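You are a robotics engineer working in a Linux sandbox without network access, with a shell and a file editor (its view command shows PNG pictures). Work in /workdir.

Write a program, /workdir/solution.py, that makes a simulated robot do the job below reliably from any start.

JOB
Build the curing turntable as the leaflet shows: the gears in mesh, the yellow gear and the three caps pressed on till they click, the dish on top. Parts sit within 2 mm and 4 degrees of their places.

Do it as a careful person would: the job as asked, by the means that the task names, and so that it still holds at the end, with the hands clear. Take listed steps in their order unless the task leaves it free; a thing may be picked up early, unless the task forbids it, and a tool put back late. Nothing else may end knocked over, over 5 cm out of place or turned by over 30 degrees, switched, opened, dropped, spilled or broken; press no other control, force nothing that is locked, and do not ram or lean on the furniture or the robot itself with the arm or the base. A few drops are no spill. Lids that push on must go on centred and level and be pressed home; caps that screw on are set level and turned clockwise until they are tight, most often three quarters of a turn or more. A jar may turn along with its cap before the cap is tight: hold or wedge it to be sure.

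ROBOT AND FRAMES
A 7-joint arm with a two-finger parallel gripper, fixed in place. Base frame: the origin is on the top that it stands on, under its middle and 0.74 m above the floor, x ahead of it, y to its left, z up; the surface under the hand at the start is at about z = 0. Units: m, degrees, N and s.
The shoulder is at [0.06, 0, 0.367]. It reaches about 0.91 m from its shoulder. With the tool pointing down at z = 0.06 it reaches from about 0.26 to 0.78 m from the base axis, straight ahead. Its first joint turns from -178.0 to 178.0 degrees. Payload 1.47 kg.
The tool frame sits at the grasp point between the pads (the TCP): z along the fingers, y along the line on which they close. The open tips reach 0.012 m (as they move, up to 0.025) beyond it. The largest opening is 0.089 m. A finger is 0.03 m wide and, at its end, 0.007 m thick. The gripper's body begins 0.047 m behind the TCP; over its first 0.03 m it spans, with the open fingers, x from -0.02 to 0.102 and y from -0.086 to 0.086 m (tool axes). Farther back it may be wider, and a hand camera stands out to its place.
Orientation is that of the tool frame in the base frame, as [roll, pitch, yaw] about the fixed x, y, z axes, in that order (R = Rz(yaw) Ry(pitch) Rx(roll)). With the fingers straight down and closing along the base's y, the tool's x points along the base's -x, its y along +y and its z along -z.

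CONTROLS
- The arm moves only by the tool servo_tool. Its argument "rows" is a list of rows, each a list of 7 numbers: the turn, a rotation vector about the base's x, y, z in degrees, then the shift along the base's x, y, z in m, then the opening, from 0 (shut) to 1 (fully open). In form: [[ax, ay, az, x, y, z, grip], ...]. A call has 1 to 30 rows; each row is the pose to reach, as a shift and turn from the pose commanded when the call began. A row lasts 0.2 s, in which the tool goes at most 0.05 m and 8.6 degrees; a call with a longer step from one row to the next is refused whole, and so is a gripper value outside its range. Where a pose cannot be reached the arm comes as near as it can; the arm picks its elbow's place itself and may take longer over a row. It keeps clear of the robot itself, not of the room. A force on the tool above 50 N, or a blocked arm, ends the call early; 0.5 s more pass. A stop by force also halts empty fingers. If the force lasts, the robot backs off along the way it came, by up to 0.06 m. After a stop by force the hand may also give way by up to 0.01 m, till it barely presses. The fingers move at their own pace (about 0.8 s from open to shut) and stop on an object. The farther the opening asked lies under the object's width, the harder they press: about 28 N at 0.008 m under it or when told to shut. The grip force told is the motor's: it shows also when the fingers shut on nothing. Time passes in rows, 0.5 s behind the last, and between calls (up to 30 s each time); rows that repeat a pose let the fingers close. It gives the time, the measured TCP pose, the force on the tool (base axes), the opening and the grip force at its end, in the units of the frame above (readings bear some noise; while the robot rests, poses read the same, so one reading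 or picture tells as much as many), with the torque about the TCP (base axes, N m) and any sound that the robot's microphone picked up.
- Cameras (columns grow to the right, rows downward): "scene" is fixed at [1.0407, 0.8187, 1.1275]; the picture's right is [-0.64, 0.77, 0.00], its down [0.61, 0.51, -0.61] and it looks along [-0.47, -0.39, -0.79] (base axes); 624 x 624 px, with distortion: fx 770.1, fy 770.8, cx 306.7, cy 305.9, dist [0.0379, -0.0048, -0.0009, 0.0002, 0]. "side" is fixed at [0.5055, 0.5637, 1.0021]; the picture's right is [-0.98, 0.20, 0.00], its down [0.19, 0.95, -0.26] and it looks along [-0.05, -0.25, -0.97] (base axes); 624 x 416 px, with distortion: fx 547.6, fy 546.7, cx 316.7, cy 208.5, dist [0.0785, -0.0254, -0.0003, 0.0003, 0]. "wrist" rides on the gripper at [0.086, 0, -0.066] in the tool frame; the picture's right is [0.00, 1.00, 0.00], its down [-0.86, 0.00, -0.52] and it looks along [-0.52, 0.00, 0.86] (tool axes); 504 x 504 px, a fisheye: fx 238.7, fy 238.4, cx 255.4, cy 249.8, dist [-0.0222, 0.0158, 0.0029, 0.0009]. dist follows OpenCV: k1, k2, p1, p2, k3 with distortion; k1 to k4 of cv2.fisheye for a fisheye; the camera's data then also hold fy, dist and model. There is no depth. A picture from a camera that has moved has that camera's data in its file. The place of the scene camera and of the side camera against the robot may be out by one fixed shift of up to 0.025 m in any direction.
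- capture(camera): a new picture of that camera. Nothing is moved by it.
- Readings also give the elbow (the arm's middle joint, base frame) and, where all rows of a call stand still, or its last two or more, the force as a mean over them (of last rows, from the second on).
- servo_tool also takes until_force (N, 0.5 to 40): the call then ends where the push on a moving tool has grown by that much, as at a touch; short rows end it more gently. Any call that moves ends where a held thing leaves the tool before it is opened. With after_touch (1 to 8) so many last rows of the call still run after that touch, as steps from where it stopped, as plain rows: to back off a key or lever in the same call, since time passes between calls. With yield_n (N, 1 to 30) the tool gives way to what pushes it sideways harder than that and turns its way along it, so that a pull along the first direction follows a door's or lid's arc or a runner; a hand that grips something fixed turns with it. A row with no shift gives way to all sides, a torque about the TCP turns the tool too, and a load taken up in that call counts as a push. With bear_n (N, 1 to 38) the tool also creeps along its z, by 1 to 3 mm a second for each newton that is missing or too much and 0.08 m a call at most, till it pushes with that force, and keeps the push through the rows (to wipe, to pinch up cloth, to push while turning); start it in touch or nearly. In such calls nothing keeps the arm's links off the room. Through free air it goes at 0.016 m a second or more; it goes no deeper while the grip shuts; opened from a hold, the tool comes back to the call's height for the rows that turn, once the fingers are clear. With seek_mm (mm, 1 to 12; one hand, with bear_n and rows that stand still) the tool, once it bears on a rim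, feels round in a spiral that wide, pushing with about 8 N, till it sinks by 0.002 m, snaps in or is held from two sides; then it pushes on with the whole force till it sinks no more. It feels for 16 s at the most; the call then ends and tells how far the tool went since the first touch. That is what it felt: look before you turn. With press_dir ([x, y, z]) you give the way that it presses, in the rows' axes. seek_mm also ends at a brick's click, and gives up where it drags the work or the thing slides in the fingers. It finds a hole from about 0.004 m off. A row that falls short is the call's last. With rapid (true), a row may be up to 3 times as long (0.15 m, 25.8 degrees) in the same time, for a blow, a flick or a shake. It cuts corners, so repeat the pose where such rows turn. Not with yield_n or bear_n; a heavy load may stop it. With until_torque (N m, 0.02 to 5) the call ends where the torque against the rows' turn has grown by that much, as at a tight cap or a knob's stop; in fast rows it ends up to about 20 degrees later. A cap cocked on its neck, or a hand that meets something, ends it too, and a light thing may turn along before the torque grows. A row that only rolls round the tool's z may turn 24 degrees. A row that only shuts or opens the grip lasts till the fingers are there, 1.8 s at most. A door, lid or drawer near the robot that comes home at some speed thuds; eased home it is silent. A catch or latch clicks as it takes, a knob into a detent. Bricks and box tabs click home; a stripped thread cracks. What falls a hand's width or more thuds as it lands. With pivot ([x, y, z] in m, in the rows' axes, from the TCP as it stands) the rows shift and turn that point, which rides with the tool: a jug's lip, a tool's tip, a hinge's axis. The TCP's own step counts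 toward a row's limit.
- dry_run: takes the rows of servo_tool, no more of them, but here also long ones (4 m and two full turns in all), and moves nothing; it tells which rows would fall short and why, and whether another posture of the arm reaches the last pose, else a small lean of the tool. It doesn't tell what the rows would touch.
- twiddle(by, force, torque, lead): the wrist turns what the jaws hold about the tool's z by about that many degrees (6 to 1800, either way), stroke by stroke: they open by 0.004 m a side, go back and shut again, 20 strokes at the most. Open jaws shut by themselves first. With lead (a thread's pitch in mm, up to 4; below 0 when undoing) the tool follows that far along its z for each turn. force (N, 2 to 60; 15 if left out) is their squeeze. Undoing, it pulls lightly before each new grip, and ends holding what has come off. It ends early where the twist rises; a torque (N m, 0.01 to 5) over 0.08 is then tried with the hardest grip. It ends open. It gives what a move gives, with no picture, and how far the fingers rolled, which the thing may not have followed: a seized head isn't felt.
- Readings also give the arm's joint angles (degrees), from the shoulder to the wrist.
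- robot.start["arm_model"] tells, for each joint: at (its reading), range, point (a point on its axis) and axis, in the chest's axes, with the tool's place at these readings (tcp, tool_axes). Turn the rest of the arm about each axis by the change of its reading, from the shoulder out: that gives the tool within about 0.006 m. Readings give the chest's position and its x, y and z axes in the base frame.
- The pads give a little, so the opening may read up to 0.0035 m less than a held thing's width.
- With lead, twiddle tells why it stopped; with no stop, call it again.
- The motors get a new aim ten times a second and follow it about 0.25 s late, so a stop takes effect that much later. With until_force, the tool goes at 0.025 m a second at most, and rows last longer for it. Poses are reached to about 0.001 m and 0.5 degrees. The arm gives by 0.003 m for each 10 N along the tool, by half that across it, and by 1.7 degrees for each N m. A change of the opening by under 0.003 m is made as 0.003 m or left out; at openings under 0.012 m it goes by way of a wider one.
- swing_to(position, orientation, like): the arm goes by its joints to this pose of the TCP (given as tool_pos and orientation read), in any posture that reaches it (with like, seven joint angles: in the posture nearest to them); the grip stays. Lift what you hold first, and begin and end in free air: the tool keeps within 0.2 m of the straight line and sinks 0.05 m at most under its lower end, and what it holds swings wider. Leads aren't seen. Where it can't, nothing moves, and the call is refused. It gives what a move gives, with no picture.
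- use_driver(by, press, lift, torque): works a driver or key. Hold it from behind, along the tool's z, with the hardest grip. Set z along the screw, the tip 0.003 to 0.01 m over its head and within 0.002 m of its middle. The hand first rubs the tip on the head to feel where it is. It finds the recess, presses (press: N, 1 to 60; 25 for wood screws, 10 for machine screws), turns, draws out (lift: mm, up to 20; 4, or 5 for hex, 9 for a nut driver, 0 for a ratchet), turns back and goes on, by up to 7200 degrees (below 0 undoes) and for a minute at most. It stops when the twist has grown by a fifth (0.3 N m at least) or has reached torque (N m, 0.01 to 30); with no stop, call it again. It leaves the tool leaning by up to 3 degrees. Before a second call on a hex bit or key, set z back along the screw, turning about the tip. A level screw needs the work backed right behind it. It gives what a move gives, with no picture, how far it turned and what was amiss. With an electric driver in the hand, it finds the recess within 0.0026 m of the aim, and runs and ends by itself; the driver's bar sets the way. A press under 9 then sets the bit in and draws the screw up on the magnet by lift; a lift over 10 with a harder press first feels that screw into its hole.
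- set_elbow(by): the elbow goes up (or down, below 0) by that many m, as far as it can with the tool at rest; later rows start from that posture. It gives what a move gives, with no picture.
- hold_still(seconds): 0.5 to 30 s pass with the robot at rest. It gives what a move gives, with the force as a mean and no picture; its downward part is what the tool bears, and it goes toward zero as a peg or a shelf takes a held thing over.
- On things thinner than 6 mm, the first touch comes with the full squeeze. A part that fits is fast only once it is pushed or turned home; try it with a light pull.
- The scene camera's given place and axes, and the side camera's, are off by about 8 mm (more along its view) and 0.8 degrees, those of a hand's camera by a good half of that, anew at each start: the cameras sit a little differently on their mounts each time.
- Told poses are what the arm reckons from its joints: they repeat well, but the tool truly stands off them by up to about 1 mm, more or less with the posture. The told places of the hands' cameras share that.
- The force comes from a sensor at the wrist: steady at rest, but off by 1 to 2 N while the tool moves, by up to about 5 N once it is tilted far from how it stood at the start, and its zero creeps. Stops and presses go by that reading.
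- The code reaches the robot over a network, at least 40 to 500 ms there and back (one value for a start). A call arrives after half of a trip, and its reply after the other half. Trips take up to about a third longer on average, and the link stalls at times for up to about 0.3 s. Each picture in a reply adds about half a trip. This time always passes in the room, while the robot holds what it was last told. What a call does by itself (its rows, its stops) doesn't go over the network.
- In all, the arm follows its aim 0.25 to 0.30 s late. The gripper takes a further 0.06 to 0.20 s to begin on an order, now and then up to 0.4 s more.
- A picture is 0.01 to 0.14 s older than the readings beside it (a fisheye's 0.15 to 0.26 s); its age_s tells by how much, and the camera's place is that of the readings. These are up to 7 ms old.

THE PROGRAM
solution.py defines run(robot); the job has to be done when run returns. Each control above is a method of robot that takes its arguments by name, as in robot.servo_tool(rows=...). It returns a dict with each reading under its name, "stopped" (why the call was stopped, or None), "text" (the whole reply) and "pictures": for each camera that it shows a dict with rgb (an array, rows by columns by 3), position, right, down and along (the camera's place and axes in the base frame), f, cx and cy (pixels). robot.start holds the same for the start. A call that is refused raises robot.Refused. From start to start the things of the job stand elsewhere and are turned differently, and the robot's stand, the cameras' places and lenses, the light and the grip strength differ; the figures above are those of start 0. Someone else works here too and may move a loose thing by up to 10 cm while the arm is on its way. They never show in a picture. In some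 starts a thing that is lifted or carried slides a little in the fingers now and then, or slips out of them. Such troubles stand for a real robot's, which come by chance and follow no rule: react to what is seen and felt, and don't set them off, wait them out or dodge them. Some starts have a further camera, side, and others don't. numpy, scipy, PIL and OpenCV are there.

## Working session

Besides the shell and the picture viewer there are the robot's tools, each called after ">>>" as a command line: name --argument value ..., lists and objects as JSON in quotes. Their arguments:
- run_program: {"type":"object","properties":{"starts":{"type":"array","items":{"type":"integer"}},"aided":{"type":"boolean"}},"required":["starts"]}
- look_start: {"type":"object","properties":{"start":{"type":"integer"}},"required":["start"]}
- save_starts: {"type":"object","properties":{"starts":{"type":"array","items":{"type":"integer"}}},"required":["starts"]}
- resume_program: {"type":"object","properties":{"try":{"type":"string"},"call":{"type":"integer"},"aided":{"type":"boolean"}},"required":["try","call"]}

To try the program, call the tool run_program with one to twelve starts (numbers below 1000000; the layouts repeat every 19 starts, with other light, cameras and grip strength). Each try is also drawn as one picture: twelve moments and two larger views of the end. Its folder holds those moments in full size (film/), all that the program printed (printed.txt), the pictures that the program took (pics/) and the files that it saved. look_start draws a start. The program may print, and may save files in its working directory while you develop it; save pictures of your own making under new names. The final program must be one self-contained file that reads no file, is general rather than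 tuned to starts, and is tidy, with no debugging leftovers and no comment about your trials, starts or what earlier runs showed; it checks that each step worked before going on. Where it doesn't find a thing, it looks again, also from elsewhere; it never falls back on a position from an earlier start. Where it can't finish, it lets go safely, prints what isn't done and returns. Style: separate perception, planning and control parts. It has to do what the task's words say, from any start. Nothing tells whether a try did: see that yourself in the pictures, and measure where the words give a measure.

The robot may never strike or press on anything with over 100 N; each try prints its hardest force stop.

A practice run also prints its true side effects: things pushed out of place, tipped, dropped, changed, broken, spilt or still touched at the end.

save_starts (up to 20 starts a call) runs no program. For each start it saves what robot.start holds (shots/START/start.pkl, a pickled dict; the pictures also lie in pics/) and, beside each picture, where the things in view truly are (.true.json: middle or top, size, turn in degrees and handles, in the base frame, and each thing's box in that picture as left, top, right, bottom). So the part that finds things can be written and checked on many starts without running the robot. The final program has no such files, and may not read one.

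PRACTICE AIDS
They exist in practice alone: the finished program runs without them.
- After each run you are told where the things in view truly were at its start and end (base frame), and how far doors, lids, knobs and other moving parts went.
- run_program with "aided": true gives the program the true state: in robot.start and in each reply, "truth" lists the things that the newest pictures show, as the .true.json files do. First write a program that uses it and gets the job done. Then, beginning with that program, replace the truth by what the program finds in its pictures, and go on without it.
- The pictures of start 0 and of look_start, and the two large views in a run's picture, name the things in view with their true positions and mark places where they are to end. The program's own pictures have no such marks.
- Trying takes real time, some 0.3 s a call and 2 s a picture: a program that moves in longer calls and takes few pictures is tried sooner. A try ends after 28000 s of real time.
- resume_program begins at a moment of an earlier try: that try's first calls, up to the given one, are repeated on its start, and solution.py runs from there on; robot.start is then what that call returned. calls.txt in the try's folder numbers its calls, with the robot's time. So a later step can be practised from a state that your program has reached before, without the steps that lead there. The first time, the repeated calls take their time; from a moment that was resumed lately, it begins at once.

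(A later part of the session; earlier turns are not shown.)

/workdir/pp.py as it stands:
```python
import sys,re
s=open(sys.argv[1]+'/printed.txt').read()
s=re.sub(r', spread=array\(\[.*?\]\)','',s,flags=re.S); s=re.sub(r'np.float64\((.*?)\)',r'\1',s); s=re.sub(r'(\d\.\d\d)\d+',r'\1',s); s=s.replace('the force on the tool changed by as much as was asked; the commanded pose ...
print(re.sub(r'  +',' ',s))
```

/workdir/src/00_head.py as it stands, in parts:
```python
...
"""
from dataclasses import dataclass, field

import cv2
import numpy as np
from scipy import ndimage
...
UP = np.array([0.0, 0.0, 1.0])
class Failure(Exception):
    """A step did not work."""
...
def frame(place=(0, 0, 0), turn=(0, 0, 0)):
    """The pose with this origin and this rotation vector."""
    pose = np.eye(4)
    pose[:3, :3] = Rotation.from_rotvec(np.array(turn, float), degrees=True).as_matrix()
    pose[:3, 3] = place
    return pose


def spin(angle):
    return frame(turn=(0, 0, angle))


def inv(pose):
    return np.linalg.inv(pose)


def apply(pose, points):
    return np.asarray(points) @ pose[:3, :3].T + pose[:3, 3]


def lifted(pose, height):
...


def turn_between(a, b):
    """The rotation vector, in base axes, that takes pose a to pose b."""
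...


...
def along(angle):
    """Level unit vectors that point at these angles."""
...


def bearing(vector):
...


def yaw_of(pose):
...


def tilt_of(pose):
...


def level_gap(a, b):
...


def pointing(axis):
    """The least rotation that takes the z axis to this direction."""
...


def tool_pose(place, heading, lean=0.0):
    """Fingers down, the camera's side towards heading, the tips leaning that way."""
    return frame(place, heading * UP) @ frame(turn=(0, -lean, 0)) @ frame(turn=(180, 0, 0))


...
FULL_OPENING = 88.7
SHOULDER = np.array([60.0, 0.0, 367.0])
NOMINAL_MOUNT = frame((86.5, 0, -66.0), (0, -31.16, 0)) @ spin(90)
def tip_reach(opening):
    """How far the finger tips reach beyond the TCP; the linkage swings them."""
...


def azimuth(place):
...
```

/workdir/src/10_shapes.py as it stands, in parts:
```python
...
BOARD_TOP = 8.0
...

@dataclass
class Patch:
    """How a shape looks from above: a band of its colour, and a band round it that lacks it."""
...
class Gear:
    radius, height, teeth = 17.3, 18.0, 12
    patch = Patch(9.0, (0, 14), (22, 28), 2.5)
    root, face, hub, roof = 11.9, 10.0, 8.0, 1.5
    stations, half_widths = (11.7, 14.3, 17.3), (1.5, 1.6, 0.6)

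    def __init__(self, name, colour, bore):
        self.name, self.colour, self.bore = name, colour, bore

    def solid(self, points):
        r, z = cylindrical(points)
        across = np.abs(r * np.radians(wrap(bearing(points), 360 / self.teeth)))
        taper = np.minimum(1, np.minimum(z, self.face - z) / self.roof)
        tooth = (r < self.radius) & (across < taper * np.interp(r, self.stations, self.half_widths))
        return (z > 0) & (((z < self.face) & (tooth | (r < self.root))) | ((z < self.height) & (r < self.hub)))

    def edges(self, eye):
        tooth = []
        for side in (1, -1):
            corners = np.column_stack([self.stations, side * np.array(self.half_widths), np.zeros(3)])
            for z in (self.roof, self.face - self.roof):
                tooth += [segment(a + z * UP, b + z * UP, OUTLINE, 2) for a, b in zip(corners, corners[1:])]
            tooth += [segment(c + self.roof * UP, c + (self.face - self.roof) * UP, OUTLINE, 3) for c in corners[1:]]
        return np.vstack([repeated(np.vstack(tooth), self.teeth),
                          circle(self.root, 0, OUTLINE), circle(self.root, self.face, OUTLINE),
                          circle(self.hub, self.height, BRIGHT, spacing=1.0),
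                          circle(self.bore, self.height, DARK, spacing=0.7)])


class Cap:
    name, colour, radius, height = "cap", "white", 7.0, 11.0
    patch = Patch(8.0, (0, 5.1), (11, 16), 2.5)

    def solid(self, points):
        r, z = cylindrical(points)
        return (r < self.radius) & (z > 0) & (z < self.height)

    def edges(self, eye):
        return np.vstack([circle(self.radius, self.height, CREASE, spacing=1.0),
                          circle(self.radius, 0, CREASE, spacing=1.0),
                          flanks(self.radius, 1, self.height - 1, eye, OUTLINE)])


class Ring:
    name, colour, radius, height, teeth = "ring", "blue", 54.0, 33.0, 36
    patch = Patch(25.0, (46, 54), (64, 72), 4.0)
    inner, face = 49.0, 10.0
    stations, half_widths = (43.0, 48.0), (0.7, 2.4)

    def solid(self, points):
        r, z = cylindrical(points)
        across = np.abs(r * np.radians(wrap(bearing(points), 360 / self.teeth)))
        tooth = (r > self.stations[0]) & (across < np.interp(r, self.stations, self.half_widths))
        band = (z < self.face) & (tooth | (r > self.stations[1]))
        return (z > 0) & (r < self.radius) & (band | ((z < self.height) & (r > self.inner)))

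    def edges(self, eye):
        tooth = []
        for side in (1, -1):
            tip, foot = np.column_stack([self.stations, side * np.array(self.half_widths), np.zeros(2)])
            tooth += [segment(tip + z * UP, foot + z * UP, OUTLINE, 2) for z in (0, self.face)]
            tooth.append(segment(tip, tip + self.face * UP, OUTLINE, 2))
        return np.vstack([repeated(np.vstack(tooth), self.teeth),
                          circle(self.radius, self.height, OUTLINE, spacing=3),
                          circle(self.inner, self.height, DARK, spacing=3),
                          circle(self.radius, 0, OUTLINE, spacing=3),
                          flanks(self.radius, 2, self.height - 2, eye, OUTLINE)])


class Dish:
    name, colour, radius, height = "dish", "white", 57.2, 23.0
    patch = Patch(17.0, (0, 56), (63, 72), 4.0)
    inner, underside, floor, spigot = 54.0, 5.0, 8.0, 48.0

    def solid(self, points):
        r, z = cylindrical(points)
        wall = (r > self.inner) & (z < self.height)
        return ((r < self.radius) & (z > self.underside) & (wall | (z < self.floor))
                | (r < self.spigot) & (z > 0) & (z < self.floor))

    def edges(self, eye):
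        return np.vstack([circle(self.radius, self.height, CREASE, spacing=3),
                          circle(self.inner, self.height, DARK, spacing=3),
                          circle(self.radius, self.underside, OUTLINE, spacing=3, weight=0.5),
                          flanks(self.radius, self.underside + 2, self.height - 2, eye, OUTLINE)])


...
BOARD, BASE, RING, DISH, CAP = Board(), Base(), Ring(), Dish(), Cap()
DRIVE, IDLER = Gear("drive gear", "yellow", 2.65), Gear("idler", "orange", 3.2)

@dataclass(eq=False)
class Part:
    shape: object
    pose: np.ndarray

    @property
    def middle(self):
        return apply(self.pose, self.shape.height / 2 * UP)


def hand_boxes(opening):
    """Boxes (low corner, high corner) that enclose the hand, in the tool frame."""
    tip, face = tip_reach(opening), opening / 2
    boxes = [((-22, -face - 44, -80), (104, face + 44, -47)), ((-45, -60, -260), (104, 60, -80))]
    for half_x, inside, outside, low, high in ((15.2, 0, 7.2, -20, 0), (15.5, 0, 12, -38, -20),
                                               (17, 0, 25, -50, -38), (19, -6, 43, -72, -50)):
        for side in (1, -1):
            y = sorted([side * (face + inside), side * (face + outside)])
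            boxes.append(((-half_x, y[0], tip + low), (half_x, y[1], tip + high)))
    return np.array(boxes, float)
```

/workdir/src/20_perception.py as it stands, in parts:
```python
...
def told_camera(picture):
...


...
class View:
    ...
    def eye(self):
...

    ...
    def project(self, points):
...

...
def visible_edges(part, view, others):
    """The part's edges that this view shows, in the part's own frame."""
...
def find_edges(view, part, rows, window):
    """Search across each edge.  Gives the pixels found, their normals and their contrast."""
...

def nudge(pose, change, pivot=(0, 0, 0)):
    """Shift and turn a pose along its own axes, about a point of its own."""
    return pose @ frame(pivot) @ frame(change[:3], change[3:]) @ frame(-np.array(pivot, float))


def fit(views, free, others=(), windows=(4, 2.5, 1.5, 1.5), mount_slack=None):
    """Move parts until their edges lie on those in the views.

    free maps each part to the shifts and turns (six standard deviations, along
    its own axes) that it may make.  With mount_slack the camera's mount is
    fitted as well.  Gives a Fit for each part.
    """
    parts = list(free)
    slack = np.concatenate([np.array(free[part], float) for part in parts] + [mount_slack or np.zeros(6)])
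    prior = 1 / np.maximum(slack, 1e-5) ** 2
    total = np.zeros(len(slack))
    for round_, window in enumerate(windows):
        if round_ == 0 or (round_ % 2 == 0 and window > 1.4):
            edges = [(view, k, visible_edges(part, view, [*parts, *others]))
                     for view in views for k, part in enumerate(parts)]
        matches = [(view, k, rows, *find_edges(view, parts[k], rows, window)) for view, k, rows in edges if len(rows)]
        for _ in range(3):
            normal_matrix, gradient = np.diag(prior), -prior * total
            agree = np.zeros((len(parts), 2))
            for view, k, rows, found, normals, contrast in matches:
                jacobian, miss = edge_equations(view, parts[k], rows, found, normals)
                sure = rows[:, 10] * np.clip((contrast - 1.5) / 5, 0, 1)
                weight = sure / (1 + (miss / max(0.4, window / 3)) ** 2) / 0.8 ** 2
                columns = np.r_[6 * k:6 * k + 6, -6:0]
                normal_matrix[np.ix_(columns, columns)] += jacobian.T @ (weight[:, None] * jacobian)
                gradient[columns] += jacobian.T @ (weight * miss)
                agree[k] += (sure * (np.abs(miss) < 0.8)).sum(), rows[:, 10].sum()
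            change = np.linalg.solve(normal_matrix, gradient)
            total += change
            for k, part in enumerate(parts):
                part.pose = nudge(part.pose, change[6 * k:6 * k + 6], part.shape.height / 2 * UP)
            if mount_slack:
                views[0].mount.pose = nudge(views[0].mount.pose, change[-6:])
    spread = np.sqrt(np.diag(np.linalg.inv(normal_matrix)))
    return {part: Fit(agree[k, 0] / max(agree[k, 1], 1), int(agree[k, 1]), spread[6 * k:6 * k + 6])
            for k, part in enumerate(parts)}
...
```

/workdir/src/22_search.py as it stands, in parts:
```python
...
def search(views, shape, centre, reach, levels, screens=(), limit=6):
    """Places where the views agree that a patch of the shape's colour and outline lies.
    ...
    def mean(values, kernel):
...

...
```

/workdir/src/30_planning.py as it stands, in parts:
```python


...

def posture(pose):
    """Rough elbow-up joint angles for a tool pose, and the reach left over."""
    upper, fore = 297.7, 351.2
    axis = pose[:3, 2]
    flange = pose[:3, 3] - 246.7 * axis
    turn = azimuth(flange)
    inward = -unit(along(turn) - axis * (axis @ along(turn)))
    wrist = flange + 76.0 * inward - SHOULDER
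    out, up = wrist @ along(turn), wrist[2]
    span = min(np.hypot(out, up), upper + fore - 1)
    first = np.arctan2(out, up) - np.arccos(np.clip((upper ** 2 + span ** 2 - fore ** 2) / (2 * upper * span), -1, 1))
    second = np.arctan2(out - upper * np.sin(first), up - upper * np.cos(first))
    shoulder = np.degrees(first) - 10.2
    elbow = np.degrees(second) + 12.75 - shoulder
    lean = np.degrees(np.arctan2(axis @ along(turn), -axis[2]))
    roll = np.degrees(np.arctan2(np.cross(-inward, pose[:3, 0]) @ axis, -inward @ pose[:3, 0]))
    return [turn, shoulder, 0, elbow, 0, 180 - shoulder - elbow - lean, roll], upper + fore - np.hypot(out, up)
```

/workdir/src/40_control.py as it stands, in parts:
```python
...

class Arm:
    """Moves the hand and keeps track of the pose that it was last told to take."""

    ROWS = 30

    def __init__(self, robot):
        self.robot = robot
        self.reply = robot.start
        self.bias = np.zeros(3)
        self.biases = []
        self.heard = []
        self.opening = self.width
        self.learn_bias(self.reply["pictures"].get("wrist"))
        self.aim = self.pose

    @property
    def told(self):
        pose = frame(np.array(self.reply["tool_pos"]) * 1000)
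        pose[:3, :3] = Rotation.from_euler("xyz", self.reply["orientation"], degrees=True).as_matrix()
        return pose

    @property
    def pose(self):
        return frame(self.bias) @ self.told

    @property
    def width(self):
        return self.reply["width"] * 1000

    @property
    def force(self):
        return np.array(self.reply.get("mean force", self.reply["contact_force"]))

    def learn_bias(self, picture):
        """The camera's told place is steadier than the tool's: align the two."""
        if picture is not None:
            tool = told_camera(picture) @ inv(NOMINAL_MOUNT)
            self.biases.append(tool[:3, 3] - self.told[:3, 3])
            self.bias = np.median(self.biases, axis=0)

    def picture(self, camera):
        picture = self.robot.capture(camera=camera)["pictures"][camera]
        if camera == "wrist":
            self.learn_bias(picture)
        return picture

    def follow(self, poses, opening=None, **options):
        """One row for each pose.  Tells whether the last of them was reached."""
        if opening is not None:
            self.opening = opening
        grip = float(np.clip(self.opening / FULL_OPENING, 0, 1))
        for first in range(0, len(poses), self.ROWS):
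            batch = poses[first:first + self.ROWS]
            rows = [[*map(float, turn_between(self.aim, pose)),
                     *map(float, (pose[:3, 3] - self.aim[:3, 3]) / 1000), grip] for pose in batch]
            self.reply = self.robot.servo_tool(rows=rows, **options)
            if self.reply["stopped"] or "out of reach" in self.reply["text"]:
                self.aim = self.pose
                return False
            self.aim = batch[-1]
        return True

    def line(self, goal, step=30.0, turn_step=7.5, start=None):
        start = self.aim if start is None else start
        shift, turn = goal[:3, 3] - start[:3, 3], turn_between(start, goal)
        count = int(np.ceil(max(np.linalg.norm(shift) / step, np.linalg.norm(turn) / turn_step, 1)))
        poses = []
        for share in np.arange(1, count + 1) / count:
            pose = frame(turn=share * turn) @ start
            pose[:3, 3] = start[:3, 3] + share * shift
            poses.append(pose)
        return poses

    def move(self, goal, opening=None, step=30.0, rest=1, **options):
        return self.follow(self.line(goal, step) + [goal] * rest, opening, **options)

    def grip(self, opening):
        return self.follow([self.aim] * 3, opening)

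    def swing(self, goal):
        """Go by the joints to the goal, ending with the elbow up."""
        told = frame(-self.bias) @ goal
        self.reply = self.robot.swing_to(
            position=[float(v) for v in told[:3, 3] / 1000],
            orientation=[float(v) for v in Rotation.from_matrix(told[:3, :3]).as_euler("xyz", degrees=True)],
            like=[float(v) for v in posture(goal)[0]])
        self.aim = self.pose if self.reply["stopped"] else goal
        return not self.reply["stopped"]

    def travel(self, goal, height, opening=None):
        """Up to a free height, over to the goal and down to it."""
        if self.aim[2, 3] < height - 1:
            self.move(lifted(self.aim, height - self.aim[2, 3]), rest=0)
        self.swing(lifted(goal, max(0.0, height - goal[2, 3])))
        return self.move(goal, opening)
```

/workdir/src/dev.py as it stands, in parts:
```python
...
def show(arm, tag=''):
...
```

View /workdir/m1.png

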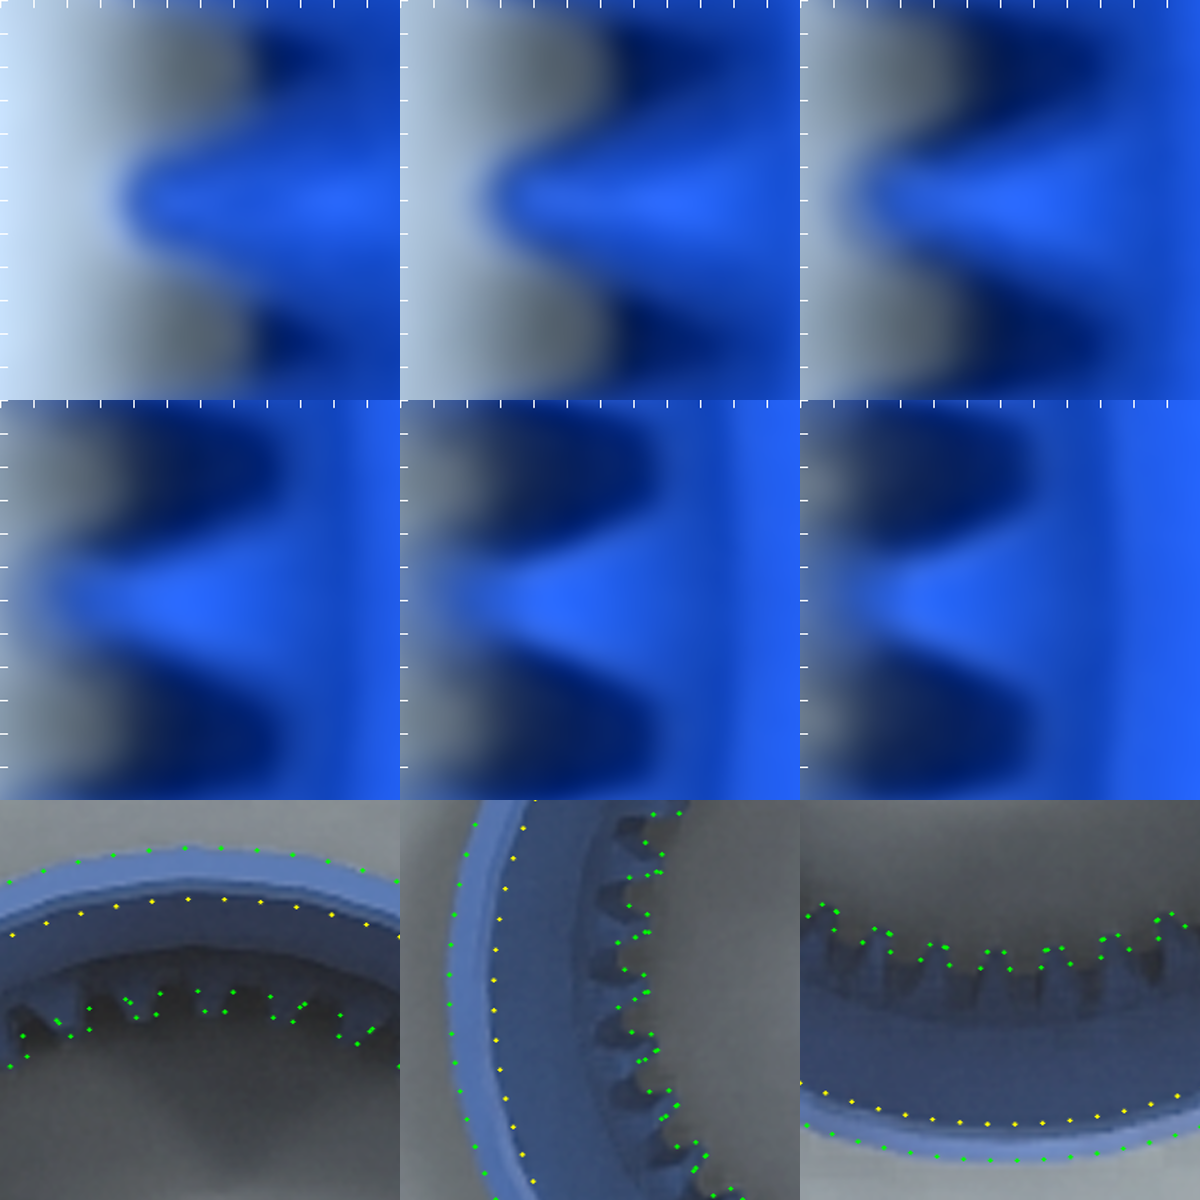

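```bash
cd /workdir && python - <<'E'
p='/workdir/src/10_shapes.py'; s=open(p).read()
a=s.index('@dataclass(eq=False)\nclass Part:'); b=s.index('def hand_boxes')
s=s[:a]+'''class Part:
    """A shape at a pose.  A part that has a carrier moves along with it."""

    def __init__(self, shape, pose, carrier=None):
        self.shape, self.carrier = shape, carrier
        self.pose = pose

    @property
    def pose(self):
        return self.local if self.carrier is None else self.carrier.pose @ self.local

    @pose.setter
    def pose(self, pose):
        self.local = pose if self.carrier is None else inv(self.carrier.pose) @ pose

    @property
    def middle(self):
        return apply(self.pose, self.shape.height / 2 * UP)

    @property
    def points(self):
        return apply(self.pose, skin(self.shape))


@cache
def skin(shape):
    """Points all over a shape's surface."""
    cell = float(np.clip(shape.radius / 16, 0.7, 3.0))
    steps = cell * np.arange(-int(shape.radius / cell) - 1, int(shape.radius / cell) + 2)
    heights = np.linspace(0.01, shape.height - 0.01, int(shape.height / cell) + 1)
    grid = np.stack(np.meshgrid(steps, steps, heights), -1)
    solid = shape.solid(grid)
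    return grid[solid & ~ndimage.binary_erosion(solid)]


@dataclass(frozen=True)
class Slot:
    """A place in the turntable: the shape that goes there, its axle and its height on the base."""
    shape: object
    axle: int
    height: float
    clicks: bool = False

    def pose(self, base):
        return base.pose @ frame(BASE.axles[self.axle] + self.height * UP)


STEPS = (Slot(DRIVE, 0, 52.5, clicks=True),
         *(Slot(IDLER, axle, 52.5) for axle in (1, 2, 3)),
         *(Slot(CAP, axle, 70.5, clicks=True) for axle in (1, 2, 3)),
         Slot(RING, 0, 51.0),
         Slot(DISH, 0, 79.0))


'''+s[b:]
open(p,'w').write(s)
p='/workdir/src/00_head.py'; s=open(p).read()
s=s.replace('from dataclasses import dataclass, field\n','from dataclasses import dataclass\nfrom functools import cache\nfrom itertools import product\n')
open(p,'w').write(s)

p='/workdir/src/20_perception.py'; s=open(p).read()
a=s.index('@dataclass\nclass Fit:')
s=s[:a]+'''def nudge(pose, change, pivot=(0, 0, 0)):
    """Shift and turn a pose along its own axes, about a point of its own."""
    return pose @ frame(pivot) @ frame(change[:3], change[3:]) @ frame(-np.array(pivot, float))


def fit(views, free, others=(), windows=(4, 2.5, 1.5, 1.5), mount_slack=None):
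    """Move parts until their edges lie on those in the views.

    free maps each part to the shifts and turns (six standard deviations, along
    its own axes) that it may make; the others only hide edges.  With
    mount_slack the camera's mount is fitted as well.  Gives for each part its
    support: the share of its edges that the views bear out.
    """
    parts = list(free)
    scene = parts + [other for other in others if other not in free]
    slack = np.concatenate([np.array(free[part], float) for part in parts] + [mount_slack or np.zeros(6)])
    prior = 1 / np.maximum(slack, 1e-5) ** 2
    total = np.zeros(len(slack))
    for round_, window in enumerate(windows):
        if round_ % 2 == 0:
            edges = [(view, part, visible_edges(part, view, scene)) for view in views for part in parts]
        matches = [(view, part, rows, *find_edges(view, part, rows, window)) for view, part, rows in edges if len(rows)]
        for _ in range(3):
            normal_matrix, gradient = np.diag(prior), -prior * total
            agree = {part: np.array([0.0, 10.0]) for part in parts}
            for view, part, rows, found, normals, contrast in matches:
                jacobian, miss = edge_equations(view, part, parts, apply(part.pose, rows[:, :3]), found, normals)
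                sure = rows[:, 10] * np.clip((contrast - 1.5) / 5, 0, 1)
                weight = sure / (1 + (miss / max(0.4, window / 3)) ** 2) / 0.8 ** 2
                normal_matrix += jacobian.T @ (weight[:, None] * jacobian)
                gradient += jacobian.T @ (weight * miss)
                agree[part] += (sure * (np.abs(miss) < 0.8)).sum(), rows[:, 10].sum()
            change = np.linalg.solve(normal_matrix, gradient)
            total += change
            for part, share in zip(parts, change.reshape(-1, 6)):
                part.pose = nudge(part.pose, share, part.shape.height / 2 * UP)
            if mount_slack:
                views[0].mount.pose = nudge(views[0].mount.pose, change[-6:])
    return {part: float(agree[part][0] / agree[part][1]) for part in parts}


def edge_equations(view, part, parts, points, found, normals):
    """How far each edge misses, and how that changes with the poses of the parts and of the mount."""
    pixels = view.project(points)
    slope = np.stack([((view.project(points + 0.01 * axis) - pixels) * normals).sum(1) / 0.01 for axis in np.eye(3)], 1)

    def effect(pose, pivot):
        own = slope @ pose[:3, :3]
        return np.hstack([own, np.radians(np.cross(apply(inv(pose), points) - pivot, own))])

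    columns = [effect(mover.pose, mover.shape.height / 2 * UP) if mover in (part, part.carrier)
               else np.zeros((len(points), 6)) for mover in parts]
    return np.hstack([*columns, -effect(view.camera, 0)]), ((found - pixels) * normals).sum(1)
'''
open(p,'w').write(s)
E
cat > src/24_bench.py <<'E'


# =============================================================================
# Perception: what lies where
# =============================================================================

WIDE = (14, 10, 7, 5, 4, 3, 2, 1.5, 1.5)
MEDIUM = (6, 4, 3, 2, 1.5, 1.5)
LEAST_SCORE = 0.35


def stances(shape):
    """The ways in which a loose part may lie, the likeliest first: (turn, slack, handicap)."""
    flat, loose = [4, 4, 4, 0, 0, 10], [4, 4, 4, 15, 15, 10]
    if shape is CAP:
        leans = [(0, 360, flat, 0.0), (90, 30, [4, 4, 4, 0, 15, 0], 0.0), (40, 60, loose, 0.1)]
    elif isinstance(shape, Gear):
        leans = [(0, 360, loose, 0.0), (24, 60, loose, 0.0), (180, 360, loose, 0.03),
                 (139, 45, loose, 0.03), (90, 30, loose, 0.03), (50, 45, loose, 0.03)]
    else:
        leans = [(0, 360, [5, 5, 3, 3, 3, 5], 0.0)]
    for tilt, spacing, slack, handicap in leans:
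        yield [(spin(way) @ frame(turn=(tilt, 0, 0)) @ spin(phase), slack, handicap)
               for way in range(0, 360, spacing) for phase in phases(shape)]


def phases(shape):
    """Turns to start from, one of which brings the teeth near to their true places."""
    return np.arange(3) * 120 / shape.teeth if shape.teeth else [0.0]


def best_fit(views, shape, trials, others=(), carrier=None, windows=MEDIUM):
    """Fit a part from several starts, given as (pose, slack, handicap).  Gives the best: support, part."""
    results = []
    for pose, slack, handicap in trials:
        part = Part(shape, pose, carrier)
        results.append((fit(views, {part: slack}, others, windows)[part] - handicap, part))
    return max(results, key=lambda result: result[0])


class Bench:
    """The board, the base, the parts built into it and the parts still loose."""

    def __init__(self):
        self.board = self.base = None
        self.built = {}
        self.loose = []

    @property
    def parts(self):
        return [self.base, *self.built.values(), *self.loose]

    def besides(self, part):
        return [other for other in self.parts if other is not part]

    def off_board(self, points):
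        """How far outside the board's outline the points lie; negative inside."""
        return (np.abs(apply(inv(self.board.pose), points)) - BOARD.core[1])[..., :2].max(-1)

    def ground(self, points, margin=0.0):
        return np.where(self.off_board(points) < margin, BOARD_TOP, 0.0)

    def find_board(self, views, centre):
        found = search(views, BOARD, centre, 550, [0.0])
        if found and found[0][0] > LEAST_SCORE:
            self.board = found[0][1]
        return self.board is not None

    def spot_base(self, views):
        """Rough places for the base on the board, the likeliest first."""
        found = search(views, BASE, self.board.middle, 330, [BOARD_TOP])
        return [part for _, part in found if self.off_board(part.middle) < 0]

    def calibrate(self, views, centre):
        """Find the base and the camera's mount together, from close views all round the base."""
        mount, results = views[0].mount, []
        for _, rough in search(views, BASE, centre, 200, [BOARD_TOP], limit=1):
            for quarter in range(4):
                mount.pose = NOMINAL_MOUNT.copy()
                base = Part(BASE, rough.pose @ spin(90 * quarter))
                fit(views, {base: [10, 10, 0, 0, 0, 10]}, (), (22, 18, 14, 14, 10, 10, 7, 7), [5, 5, 5, 0, 0, 0])
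                support = fit(views, {base: [3, 3, 0, 0, 0, 3]}, (), WIDE[2:], [4, 4, 4, 0.6, 0.6, 0.6])[base]
                results.append((support, base, mount.pose))
        support, base, pose = max(results, key=lambda result: result[0], default=(0, None, None))
        print("calibration", round(support, 2))
        mount.pose = pose if support > 0.62 else NOMINAL_MOUNT.copy()
        self.base = base if support > 0.62 else None
        return self.base is not None

    def track_base(self, views, others=(), windows=MEDIUM):
        """Bring the base and what is built into it up to date.  Tells how well they are seen."""
        free = {self.base: [3, 3, 0, 0, 0, 3]}
        free.update({part: [0.1, 0.1, 0.1, 0.1, 0.1, 4] for part in self.built.values()})
        support = fit(views, free, [*self.loose, *others], windows)
        return float(np.mean([support[self.base], np.mean(list(support.values()))]))

    def refind_base(self, views, others=()):
        """Look for the base all over the board, after it has been moved."""
        known = {part: part.local for part in (self.base, *self.built.values())}
        results = []
        for rough, quarter in product(self.spot_base(views)[:2], range(4)):
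            self.base.pose = rough.pose @ spin(90 * quarter)
            fit(views, {self.base: [10, 10, 0, 0, 0, 10]}, [*self.built.values(), *others], (18, 14, 10, 7))
            results.append((self.track_base(views, others), {part: part.local for part in known}))
            for part, local in known.items():
                part.local = local
        support, poses = max(results, key=lambda result: result[0], default=(0, known))
        for part, local in (poses if support > 0.5 else known).items():
            part.local = local
        return support > 0.5

    def find_loose(self, views):
        """Find all parts that are not built in yet.  Tells whether none is missing."""
        self.loose, complete = [], True
        for shape in (RING, DISH, DRIVE, IDLER, CAP):
            wanted = sum(slot.shape is shape and slot not in self.built for slot in STEPS)
            if wanted:
                found = [(score, part) for score, part in self.candidates(views, shape, self.board.middle, 480)]
                print(shape.name, [(round(score, 2), part.middle.round()) for score, part in found])
                self.loose += [part for _, part in found[:wanted]]
                complete &= len(found) >= wanted
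        return complete

    def candidates(self, views, shape, centre, reach):
        """Loose parts of this shape near a place: on the bench, on the board or on the base."""
        found = search(views, shape, centre, reach, [0.0, BOARD_TOP], [self.base])
        found = [(score, part) for score, part in found
                 if score > LEAST_SCORE and np.abs(apply(inv(self.base.pose), part.middle)[:2]).max() > BASE.half]
        if shape is CAP:
            found = [(score, part) for score, part in found if not any(
                other.shape is DISH and level_gap(other.middle, part.middle) < DISH.radius + 6 for other in self.loose)]
        return found

    def examine(self, views, part):
        """Find a loose part's exact pose in close views.  Tells whether it is there."""
        shape, others = part.shape, self.besides(part)
        near = [rough for _, rough in self.candidates(views, shape, part.middle, shape.radius + 45)
                if level_gap(rough.middle, part.middle) < 20]
        best = (0.0, None)
        for rough, trials in product(near[:1], stances(shape)):
            trials = [(frame(rough.middle) @ turn @ frame(-shape.height / 2 * UP), *rest) for turn, *rest in trials]
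            best = max(best, best_fit(views, shape, trials, others), key=lambda result: result[0])
            if best[0] > shape.clear:
                break
        print("examine", shape.name, round(best[0], 2), best[1] and (best[1].middle.round(1), round(tilt_of(best[1].pose))))
        if best[0] < 0.65 * shape.clear:
            return False
        part.pose = best[1].pose
        self.settle(views, part)
        return True

    def settle(self, views, part):
        """A part that stands nearly level, and nearly on the bench or board, does so exactly."""
        foot = part.pose[2, 3]
        level = min((0.0, BOARD_TOP, self.base.pose[2, 3] + BASE.deck), key=lambda height: abs(height - foot))
        if tilt_of(part.pose) < 4 and abs(level - foot) < 3:
            part.pose = frame((*part.middle[:2], level), yaw_of(part.pose) * UP)
            fit(views, {part: [2, 2, 0, 0, 0, 3]}, self.besides(part), (2.5, 1.5))
E
python - <<'E'
p='/workdir/src/10_shapes.py'; s=open(p).read()
s=s.replace('''    patch = Patch(9.0, (0, 14), (22, 28), 2.5)
''','''    patch, clear = Patch(9.0, (0, 14), (22, 28), 2.5), 0.76
''')
s=s.replace('''    name, colour, radius, height = "cap", "white", 7.0, 11.0
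    patch = Patch(8.0, (0, 5.1), (11, 16), 2.5)
''','''    name, colour, radius, height, teeth = "cap", "white", 7.0, 11.0, 0
    patch, clear = Patch(8.0, (0, 5.1), (11, 16), 2.5), 0.68
''')
s=s.replace('''    patch = Patch(25.0, (46, 54), (64, 72), 4.0)
''','''    patch, clear = Patch(25.0, (46, 54), (64, 72), 4.0), 0.45
''')
s=s.replace('''    name, colour, radius, height = "dish", "white", 57.2, 23.0
    patch = Patch(17.0, (0, 56), (63, 72), 4.0)
''','''    name, colour, radius, height, teeth = "dish", "white", 57.2, 23.0, 0
    patch, clear = Patch(17.0, (0, 56), (63, 72), 4.0), 0.65
''')
open(p,'w').write(s)
E
```

```text
(no output)
```

```bash
cd /workdir && python - <<'E'
p='/workdir/src/30_planning.py'; s=open(p).read()
s=s[:s.index('def posture')]+'''TRAVEL_HEIGHT = 145.0
LOOKOUT_HEIGHT = 370.0
STAND = ((-150, -150, 0), (150, 240, 105))


'''+s[s.index('def posture'):]+'''

def within_reach(place, near, far):
    """The nearest place whose level distance from the shoulder is in this range."""
    radius = np.clip(level_gap(place, SHOULDER), near, far)
    return SHOULDER * [1, 1, 0] + radius * along(azimuth(place)) + place[2] * UP


def heading_of(tool):
    """The heading of the upright tool pose that is nearest to this one."""
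    return yaw_of(inv(pointing(-tool[:3, 2])) @ tool)


def upright(tool, height):
    """A pose with the fingers straight down, above the given one or as near as the arm comes."""
    return tool_pose(within_reach(np.r_[tool[:2, 3], height], 215, 660), heading_of(tool))


def viewpoint(place, height, turn=0.0, back=0.0, lean=0.0, near=230, far=630):
    """A tool pose from which the wrist camera looks at a place; turn counts from the arm's direction."""
    heading = azimuth(place) + turn
    return tool_pose(within_reach(np.r_[place[:2], height] - back * along(heading), near, far), heading, lean)


def close_viewpoints(place, turns=(-55, 55)):
    lean = float(np.clip((level_gap(place, SHOULDER) - 660) / 8, 0, 15))
    return [viewpoint(place, TRAVEL_HEIGHT, turn * (1 - lean / 60), 25, lean, far=660) for turn in turns]


def base_viewpoints(place):
    return [viewpoint(place, TRAVEL_HEIGHT, turn, back)
            for turn, back in ((-110, 25), (-50, -30), (0, 25), (50, -30), (110, 25))]


def board_viewpoints(board, aside=0.0):
    places = apply(board.pose, [(x, aside, 0) for x in (-255, -85, 85, 255)])
    return [viewpoint(place, 290, back=20, lean=12, near=280, far=590) for place in places]


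def clearance(tool, opening, points):
    """The least distance between the hand and the points; negative where they meet."""
    local, boxes = apply(inv(tool), points), hand_boxes(opening)[:, :, None]
    return float(np.maximum(boxes[:, 0] - local, local - boxes[:, 1]).max(-1).min(initial=100))


def hand_corners(tool, opening):
    return apply(tool, [corner for box in hand_boxes(opening) for corner in product(*box.T)])


class Surroundings:
    """Rates poses of the hand by how well the arm reaches them and how much room they leave."""

    def __init__(self, bench, ignored=None):
        self.bench = bench
        self.parts = bench.besides(ignored)
        self.points = np.vstack([part.points for part in self.parts])
        self.places = np.array([part.middle[:2] for part in bench.parts])
        corners = apply(bench.board.pose, np.array(BOARD.core[1]) * [(1, 1, 1), (-1, 1, 1), (-1, -1, 1), (1, -1, 1)])
        self.rim = np.vstack([np.linspace(a, b, 280) for a, b in zip(corners, np.roll(corners, 1, 0))])

    def cost(self, tool, opening, above=-np.inf):
        """Infinite where the hand can't go.  Things lower than `above` are known to be clear of it."""
        joints, spare = posture(tool)
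        corners = hand_corners(tool, opening)
        if (spare < 10 or abs(joints[6]) > 140 or level_gap(apply(tool, -247 * UP), SHOULDER) < 205
                or (corners[:, 2] - self.bench.ground(corners)).min() < 1
                or np.all((corners > STAND[0]) & (corners < STAND[1]), axis=1).any()):
            return np.inf
        near = self.points[(np.linalg.norm(self.points - tool[:3, 3], axis=1) < 230) & (self.points[:, 2] > above)]
        room = clearance(tool, opening, near)
        if room < 2 or clearance(tool, opening, self.rim) < 1:
            return np.inf
        known = np.minimum(self.bench.off_board(corners),
                           np.linalg.norm(corners[:, None, :2] - self.places, axis=-1).min(1))
        overhang = (known - 30 - 0.6 * np.maximum(corners[:, 2] - 130, 0)).max()
        return (6 / room + 0.02 * max(overhang, 0) + 0.2 * abs(joints[6] / 140) + 0.6 * (joints[6] / 140) ** 6
                + 0.02 * max(35 - spare, 0))


def cheapest(options, rate):
    """The best of (own cost, option) pairs, where rate(option) adds a further, dearer-to-find cost."""
    best, least = None, np.inf
    for own, option in sorted(options, key=lambda pair: pair[0]):
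        if own >= least:
            break
        total = own + rate(option)
        if total < least:
            best, least = option, total
    return best


@dataclass
class Hold:
    """A part between the fingers: its pose in the tool frame, and the fingers' opening on it and off it."""
    shape: object
    pose: np.ndarray
    width: float
    opening: float
    ready: bool = True


def holds(shape):
    """The ways to hold a shape, with their costs.  From a ready hold the part can be built in."""
    flip = frame(turn=(180, 0, 0))
    if shape in (RING, DISH):
        inside = np.sqrt(shape.inner ** 2 - 15.0 ** 2)
        width = shape.radius - inside
        for side in (1, -1):
            pose = frame((0, side * (inside + width / 2), tip_reach(width) + shape.pinch)) @ flip
            yield 0.0, Hold(shape, pose, width, width + 12)
        return
    girths = [(5.5, 14.0, 3.0, 0.0)] if shape is CAP else [(14.5, 16.0, 3.5, 0.0), (5.0, 34.0, 4.0, 3.0)]
    for (height, width, depth, extra), lean, shift, deeper in product(
            girths, range(-180, 180, 10), (0, -4, 4, -8, 8), (0.0, 1.5, -1.5)):
        pose = (frame((shift, 0, tip_reach(width) - depth - deeper), (0, lean, 0)) @ flip @ frame(-height * UP))
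        hold = Hold(shape, pose, width, width + 12, ready=not (lean or extra or deeper))
        cost = extra + 0.1 * abs(shift) + 0.3 * abs(deeper) + (0 if hold.ready else 3)
        if clearance(inv(pose), width + 1.5, skin(shape)) > 0.3:
            yield cost, hold


def releases(hold):
    """The tilts at which the hand can leave the part on level ground: (cost, tool pose, part pose)."""
    lean = np.degrees(np.arctan2(-hold.pose[0, 2], -hold.pose[2, 2]))
    tipping = {CAP: 36, RING: 0, DISH: 0}.get(hold.shape, 60)
    for tilt in range(-110, 111, 6 if tipping else 110):
        tilt -= 4 * bool(tipping)
        rights_itself = abs(tilt) <= tipping
        if not rights_itself and (abs(lean) < 110 or abs(abs(tilt) - 90) > (22 if hold.shape is CAP else 4)):
            continue
        part = pointing(frame(turn=(0, tilt, 0))[:3, 2]) @ inv(pointing(hold.pose[:3, 2] * [1, -1, -1]))
        tool = part @ frame(turn=(180, 0, 0))
        tool = frame(-apply(tool @ hold.pose, hold.shape.height / 2 * UP) * [1, 1, 0]) @ tool
        tool = lifted(tool, 0.3 - apply(tool @ hold.pose, skin(hold.shape))[:, 2].min())
        if hand_corners(tool, hold.opening)[:, 2].min() > 1.2:
            yield 0.03 * abs(tilt) + 0.02 * tilt_of(tool @ frame(turn=(180, 0, 0))) + (0 if rights_itself else 3), tool


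def plan_grasp(bench, part):
    """The best way to take a loose part: (tool pose, hold), or None."""
    axis = part.pose[:3, 2]
    first = bearing(apply(inv(frame(-part.pose[:3, 3]) @ part.pose), UP)) if abs(axis[2]) < 0.9 else 0.0
    options = []
    for cost, hold in holds(part.shape):
        tools = [part.pose @ spin(first + angle) @ inv(hold.pose) for angle in range(0, 360, 15)]
        tools = [tool for tool in tools if tool[2, 2] < -0.45 and (hold.ready or abs(tool[2, 1]) < 0.2)]
        if tools and not hold.ready:
            cost += min((own for own, _ in releases(hold)), default=np.inf)
        options += [(cost + 2 * (1 + tool[2, 2]), (tool, hold)) for tool in tools]
    surroundings = Surroundings(bench, part)
    best = cheapest(options, lambda option: surroundings.cost(option[0], option[1].opening))
    return best and (best[0], replace(best[1], pose=inv(best[0]) @ part.pose))


def plan_set_down(bench, hold, start):
    """Where to leave the held part on the board, as near upright as can be: a tool pose, or None."""
    surroundings = Surroundings(bench)
    inset = max(hold.shape.radius + 8, 45)
    spots = apply(bench.board.pose, [(x, y, BOARD_TOP) for x, y in product(
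        np.linspace(inset - 280, 280 - inset, 25), np.linspace(inset - 135, 135 - inset, 9))])
    room = np.array([np.linalg.norm(surroundings.points[:, :2] - spot[:2], axis=1).min() for spot in spots])
    room -= hold.shape.radius
    options = []
    for spot, free in zip(spots, room):
        if free > 8 and all(level_gap(spot, part.middle) > part.shape.radius for part in bench.parts):
            own = 40 / min(free, 70) + level_gap(spot, start) / 600 + level_gap(spot, within_reach(spot, 330, 560)) / 40
            options.append((own, spot))
    spots = sorted(options, key=lambda pair: pair[0])[:12]
    options = [(own + cost, frame(spot, angle * UP) @ tool) for (own, spot), (cost, tool), angle
               in product(spots, sorted(releases(hold), key=lambda pair: pair[0])[:4], range(0, 360, 30))]
    return cheapest(options, lambda tool: surroundings.cost(tool, hold.opening))


def mesh_yaw(bench, slot):
    """The turn at which the slot's part meshes with those built in; None where any turn will do."""
    def direction(axle):
        return bearing(BASE.axles[axle]) + yaw_of(bench.base.pose)

    if slot.shape is IDLER:
        return 2 * direction(slot.axle) - yaw_of(bench.built[STEPS[0]].pose) + 180 / IDLER.teeth
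    if slot.shape is RING:
        turns = [RING.teeth * direction(other.axle) + 180 + IDLER.teeth * (yaw_of(part.pose) - direction(other.axle))
                 for other, part in bench.built.items() if other.shape is IDLER]
        return float(bearing(along(np.array(turns)).sum(0))) / RING.teeth
    return None


def plan_fitting(bench, hold, slot, near=None):
    """The tool pose at which the held part sits in its slot, or None; with near, the one closest to that."""
    place, yaw = slot.pose(bench.base)[:3, 3], mesh_yaw(bench, slot)
    if yaw is None:
        yaws = np.arange(0, 360, 10) + (0 if near is None else yaw_of(near @ hold.pose))
    else:
        yaws = np.arange(0, 360, 360 / slot.shape.teeth) + yaw
    tools = [frame(place, yaw * UP) @ inv(hold.pose) for yaw in yaws]
    if near is not None:
        return min(tools, key=lambda tool: np.linalg.norm(turn_between(near, tool)))
    surroundings = Surroundings(bench)
    tips = tools[0][2, 3] - tip_reach(hold.width)
    return cheapest([(0, tool) for tool in tools], lambda tool: surroundings.cost(tool, hold.opening, tips))


def plan_pressing(bench, slot):
    """The tool pose at which the shut finger tips lie on the slot's seated part."""
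    top = apply(slot.pose(bench.base), slot.shape.height * UP)
    surroundings = Surroundings(bench)
    tools = [tool_pose(top + tip_reach(0) * UP, heading) for heading in range(0, 360, 15)]
    return cheapest([(0, tool) for tool in tools], lambda tool: surroundings.cost(tool, 0, top[2] + 4))
'''
s=s.replace('''    for tilt in range(-110, 111, 6 if tipping else 110):
        tilt -= 4 * bool(tipping)
''','''    for tilt in range(-108, 109, 6):
''')
open(p,'w').write(s)
p='/workdir/src/00_head.py'; s=open(p).read()
s=s.replace('import dataclass\n','import dataclass, replace\n')
open(p,'w').write(s)
p='/workdir/src/10_shapes.py'; s=open(p).read()
s=s.replace("    inner, face = 49.0, 10.0\n","    inner, face, pinch = 49.0, 10.0, 14.0\n").replace("    inner, underside, floor, spigot = 54.0, 5.0, 8.0, 48.0\n","    inner, underside, floor, spigot, pinch = 54.0, 5.0, 8.0, 48.0, 12.0\n")
open(p,'w').write(s)
E
python - <<'E'
p='/workdir/src/40_control.py'; s=open(p).read()
s=s[:s.index('class Arm:')]+'''class Arm:
    """Moves the hand and keeps track of the pose that it was last told to take."""

    ROWS = 30

    def __init__(self, robot):
        self.robot = robot
        self.reply = robot.start
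        self.bias, self.biases = np.zeros(3), []
        self.clicks = 0
        self.opening = self.width
        self.learn_bias(self.reply["pictures"].get("wrist"))
        self.aim = self.pose

    @property
    def told(self):
        pose = frame(np.array(self.reply["tool_pos"]) * 1000)
        pose[:3, :3] = Rotation.from_euler("xyz", self.reply["orientation"], degrees=True).as_matrix()
        return pose

    @property
    def pose(self):
        return frame(self.bias) @ self.told

    @property
    def width(self):
        return self.reply["width"] * 1000

    @property
    def force(self):
        return np.array(self.reply.get("mean force", self.reply["contact_force"]))

    def learn_bias(self, picture):
        """The camera's told place is steadier than the tool's: align the two."""
        if picture is not None:
            tool = told_camera(picture) @ inv(NOMINAL_MOUNT)
            self.biases.append(tool[:3, 3] - self.told[:3, 3])
            self.bias = np.median(self.biases, axis=0)

    def picture(self):
        picture = self.robot.capture(camera="wrist")["pictures"]["wrist"]
        self.learn_bias(picture)
        return picture

    def note(self, reply):
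        self.reply = reply
        self.clicks += any(word in str(reply.get("heard", "")) for word in ("snap", "click"))

    def follow(self, poses, opening=None, **options):
        """One row for each pose.  Tells whether the last of them was reached."""
        if opening is not None:
            self.opening = opening
        grip = float(np.clip(self.opening / FULL_OPENING, 0, 1))
        for first in range(0, len(poses), self.ROWS):
            batch = poses[first:first + self.ROWS]
            rows = [[*map(float, turn_between(self.aim, pose)),
                     *map(float, (pose[:3, 3] - self.aim[:3, 3]) / 1000), grip] for pose in batch]
            self.note(self.robot.servo_tool(rows=rows, **options))
            if "on the row's line" in str(self.reply["stopped"]):
                path = line(self.aim, batch[-1], 0.05, 0.1)
                self.aim = min(path, key=lambda pose: np.linalg.norm(pose[:3, 3] - self.pose[:3, 3]))
                return False
            if self.reply["stopped"] or "out of reach" in self.reply["text"]:
                self.aim = self.pose
                return False
            self.aim = batch[-1]
        return True

    def move(self, goal, opening=None, step=30.0, rest=1, **options):
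        return self.follow(line(self.aim, goal, step) + [goal] * rest, opening, **options)

    def go(self, goal, opening=None, step=30.0, rest=1):
        """A move through free air."""
        if not self.move(goal, opening, step, rest):
            raise Failure("the arm was stopped on its way")

    def grip(self, opening):
        self.follow([self.aim] * 3, opening)

    def swing(self, goal):
        """Go by the joints to the goal, ending with the elbow up."""
        told = frame(-self.bias) @ goal
        self.note(self.robot.swing_to(
            position=[float(v) for v in told[:3, 3] / 1000],
            orientation=[float(v) for v in Rotation.from_matrix(told[:3, :3]).as_euler("xyz", degrees=True)],
            like=[float(v) for v in posture(goal)[0]]))
        self.aim = self.pose if self.reply["stopped"] else goal
        if self.reply["stopped"]:
            raise Failure("the arm was stopped on its way")

    def rise(self, height=TRAVEL_HEIGHT):
        """Go up to a free height and set the hand upright."""
        height = max(height, self.aim[2, 3])
        self.move(lifted(self.aim, height - self.aim[2, 3]), rest=0)
        if self.aim[2, 2] > -0.95:
            self.go(upright(self.aim, height), rest=0)

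    def travel(self, goal, opening=None):
        """Up to a free height, over to the goal and down to it."""
        height = max(TRAVEL_HEIGHT, goal[2, 3])
        if self.aim[2, 3] < height - 1 or self.aim[2, 2] > -0.95:
            self.rise(height)
        over = lifted(goal, height - goal[2, 3])
        if goal[2, 2] > -0.95:
            self.swing(upright(goal, height))
            self.go(over, rest=0)
        else:
            self.swing(over)
        self.go(goal, opening)

    def bear(self, zero, limit, floor):
        """Push down step by step, giving way sideways, till a force, a click or a height is reached."""
        clicks = self.clicks
        for _ in range(40):
            load = self.force - zero
            if load[2] >= limit or self.clicks > clicks or self.pose[2, 3] < floor:
                break
            give = np.clip(0.13 * load, -0.8, 0.8) * (np.hypot(*load[:2]) > 1)
            down = np.clip((limit - load[2]) / 2.4, 0.6, 1.5)
            stepped = self.move(frame((*give[:2], -down)) @ self.aim, rest=2)
            show(self, '   bear', zero)
            if not stepped:
                break

    def ease(self, zero):
        """Take the push off."""
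        load = self.force - zero
        self.move(lifted(self.aim, max(load[2] - 1, 0) / 2.4), rest=1)
'''
open(p,'w').write(s)
p='/workdir/src/00_head.py'; s=open(p).read()
s=s.replace('''def tool_pose(''','''def line(start, goal, step=30.0, turn_step=7.5):
    """Poses at even steps from start to goal, without the start."""
    shift, turn = goal[:3, 3] - start[:3, 3], turn_between(start, goal)
    count = int(np.ceil(max(np.linalg.norm(shift) / step, np.linalg.norm(turn) / turn_step, 1)))
    return [frame(start[:3, 3] + share * shift, share * turn) @ frame(-start[:3, 3]) @ start
            for share in np.arange(1, count + 1) / count]


def tool_pose(''')
open(p,'w').write(s)
E
grep -o "the force on the tool changed.\{0,200\}" runs/005_start0/printed.txt | head -2; python - <<'E'
import pickle
L=pickle.load(open('/workdir/runs/005_start0/log.pkl','rb'))
for e in L:
    if e['tag']=='pressed': print({k:v for k,v in e['state'].items() if k not in('text','truth')}); break
E
python /workdir/pp.py /workdir/runs/005_start0 | grep -n -i "touch\|snap" | cut -c1-330
```

```text
the force on the tool changed by as much as was asked; the commanded pose now lies on the row's line, as far along as the tool got"]
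the force on the tool changed by as much as was asked; the commanded pose now lies on the row's line, as far along as the tool got"]
{'stopped': None, 'clock': 74.0, 'tool_pos': [0.4204, 0.2432, 0.0981], 'orientation': [179.9, -0.3, 34.3], 'contact_force': [-0.9, -0.3, 11.6], 'mean force': [-0.97, -0.34, 11.92], 'wrist_torque': [0.0, 0.11, 0.01], 'width': 0.0155, 'gripper_force': 27.8, 'joint angles': [33.6, 19.5, 0.4, 136.5, -0.6, 23.7, 0.3], 'elbow': [0.182, 0.082, 0.6261], "joints allow a turn about the tool's z of": [220.0, -220.0], 'chest position': [-0.0002, 0.0, 0.3669], 'chest axes': [[1.0, 0.0, 0.0002], [0.0, 1.0, 0.0001], [-0.0002, -0.0001, 1.0]]}
20:touch 52.5 [419.7 243.4 108.9] aim [419.7 243.4 108.9] [179.8, -0.3, 34.2] F [ 1. 0.9 -0.3] T [0.02, -0.01, 0.01] w 0.01 27.8 j [34, 18, 0, 137, -1, 25, 0] ["stopped in row 17: touch"]
52:touch 100.8 [444.2 258.6 120.6] aim [444.2 258.6 120.6] [179.9, 0.0, 17.1] F [0.5 0.2 0.7] T [-0.02, 0.0, 0.0] w 0.01 27.9 j [33, 20, 1, 130, -1, 30, 17] ["stopped in row 10: touch"]
84:touch 148.7 [446.2 259.9 112.2] aim [446.2 259.9 112.2] [-180.0, -0.1, 31.6] F [0. 0. 0.7] T [-0.04, 0.07, 0.0] w 0.01 28.0 j [32, 21, 2, 130, -2, 29, 3] ["stopped in row 11: touch"]
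96: z 76.1 aim 70.9 [-7.93 -5.63 13.99] [-0.15, 0.2, 0.03] 0.01 ['heard: snap'] ['heard']
```

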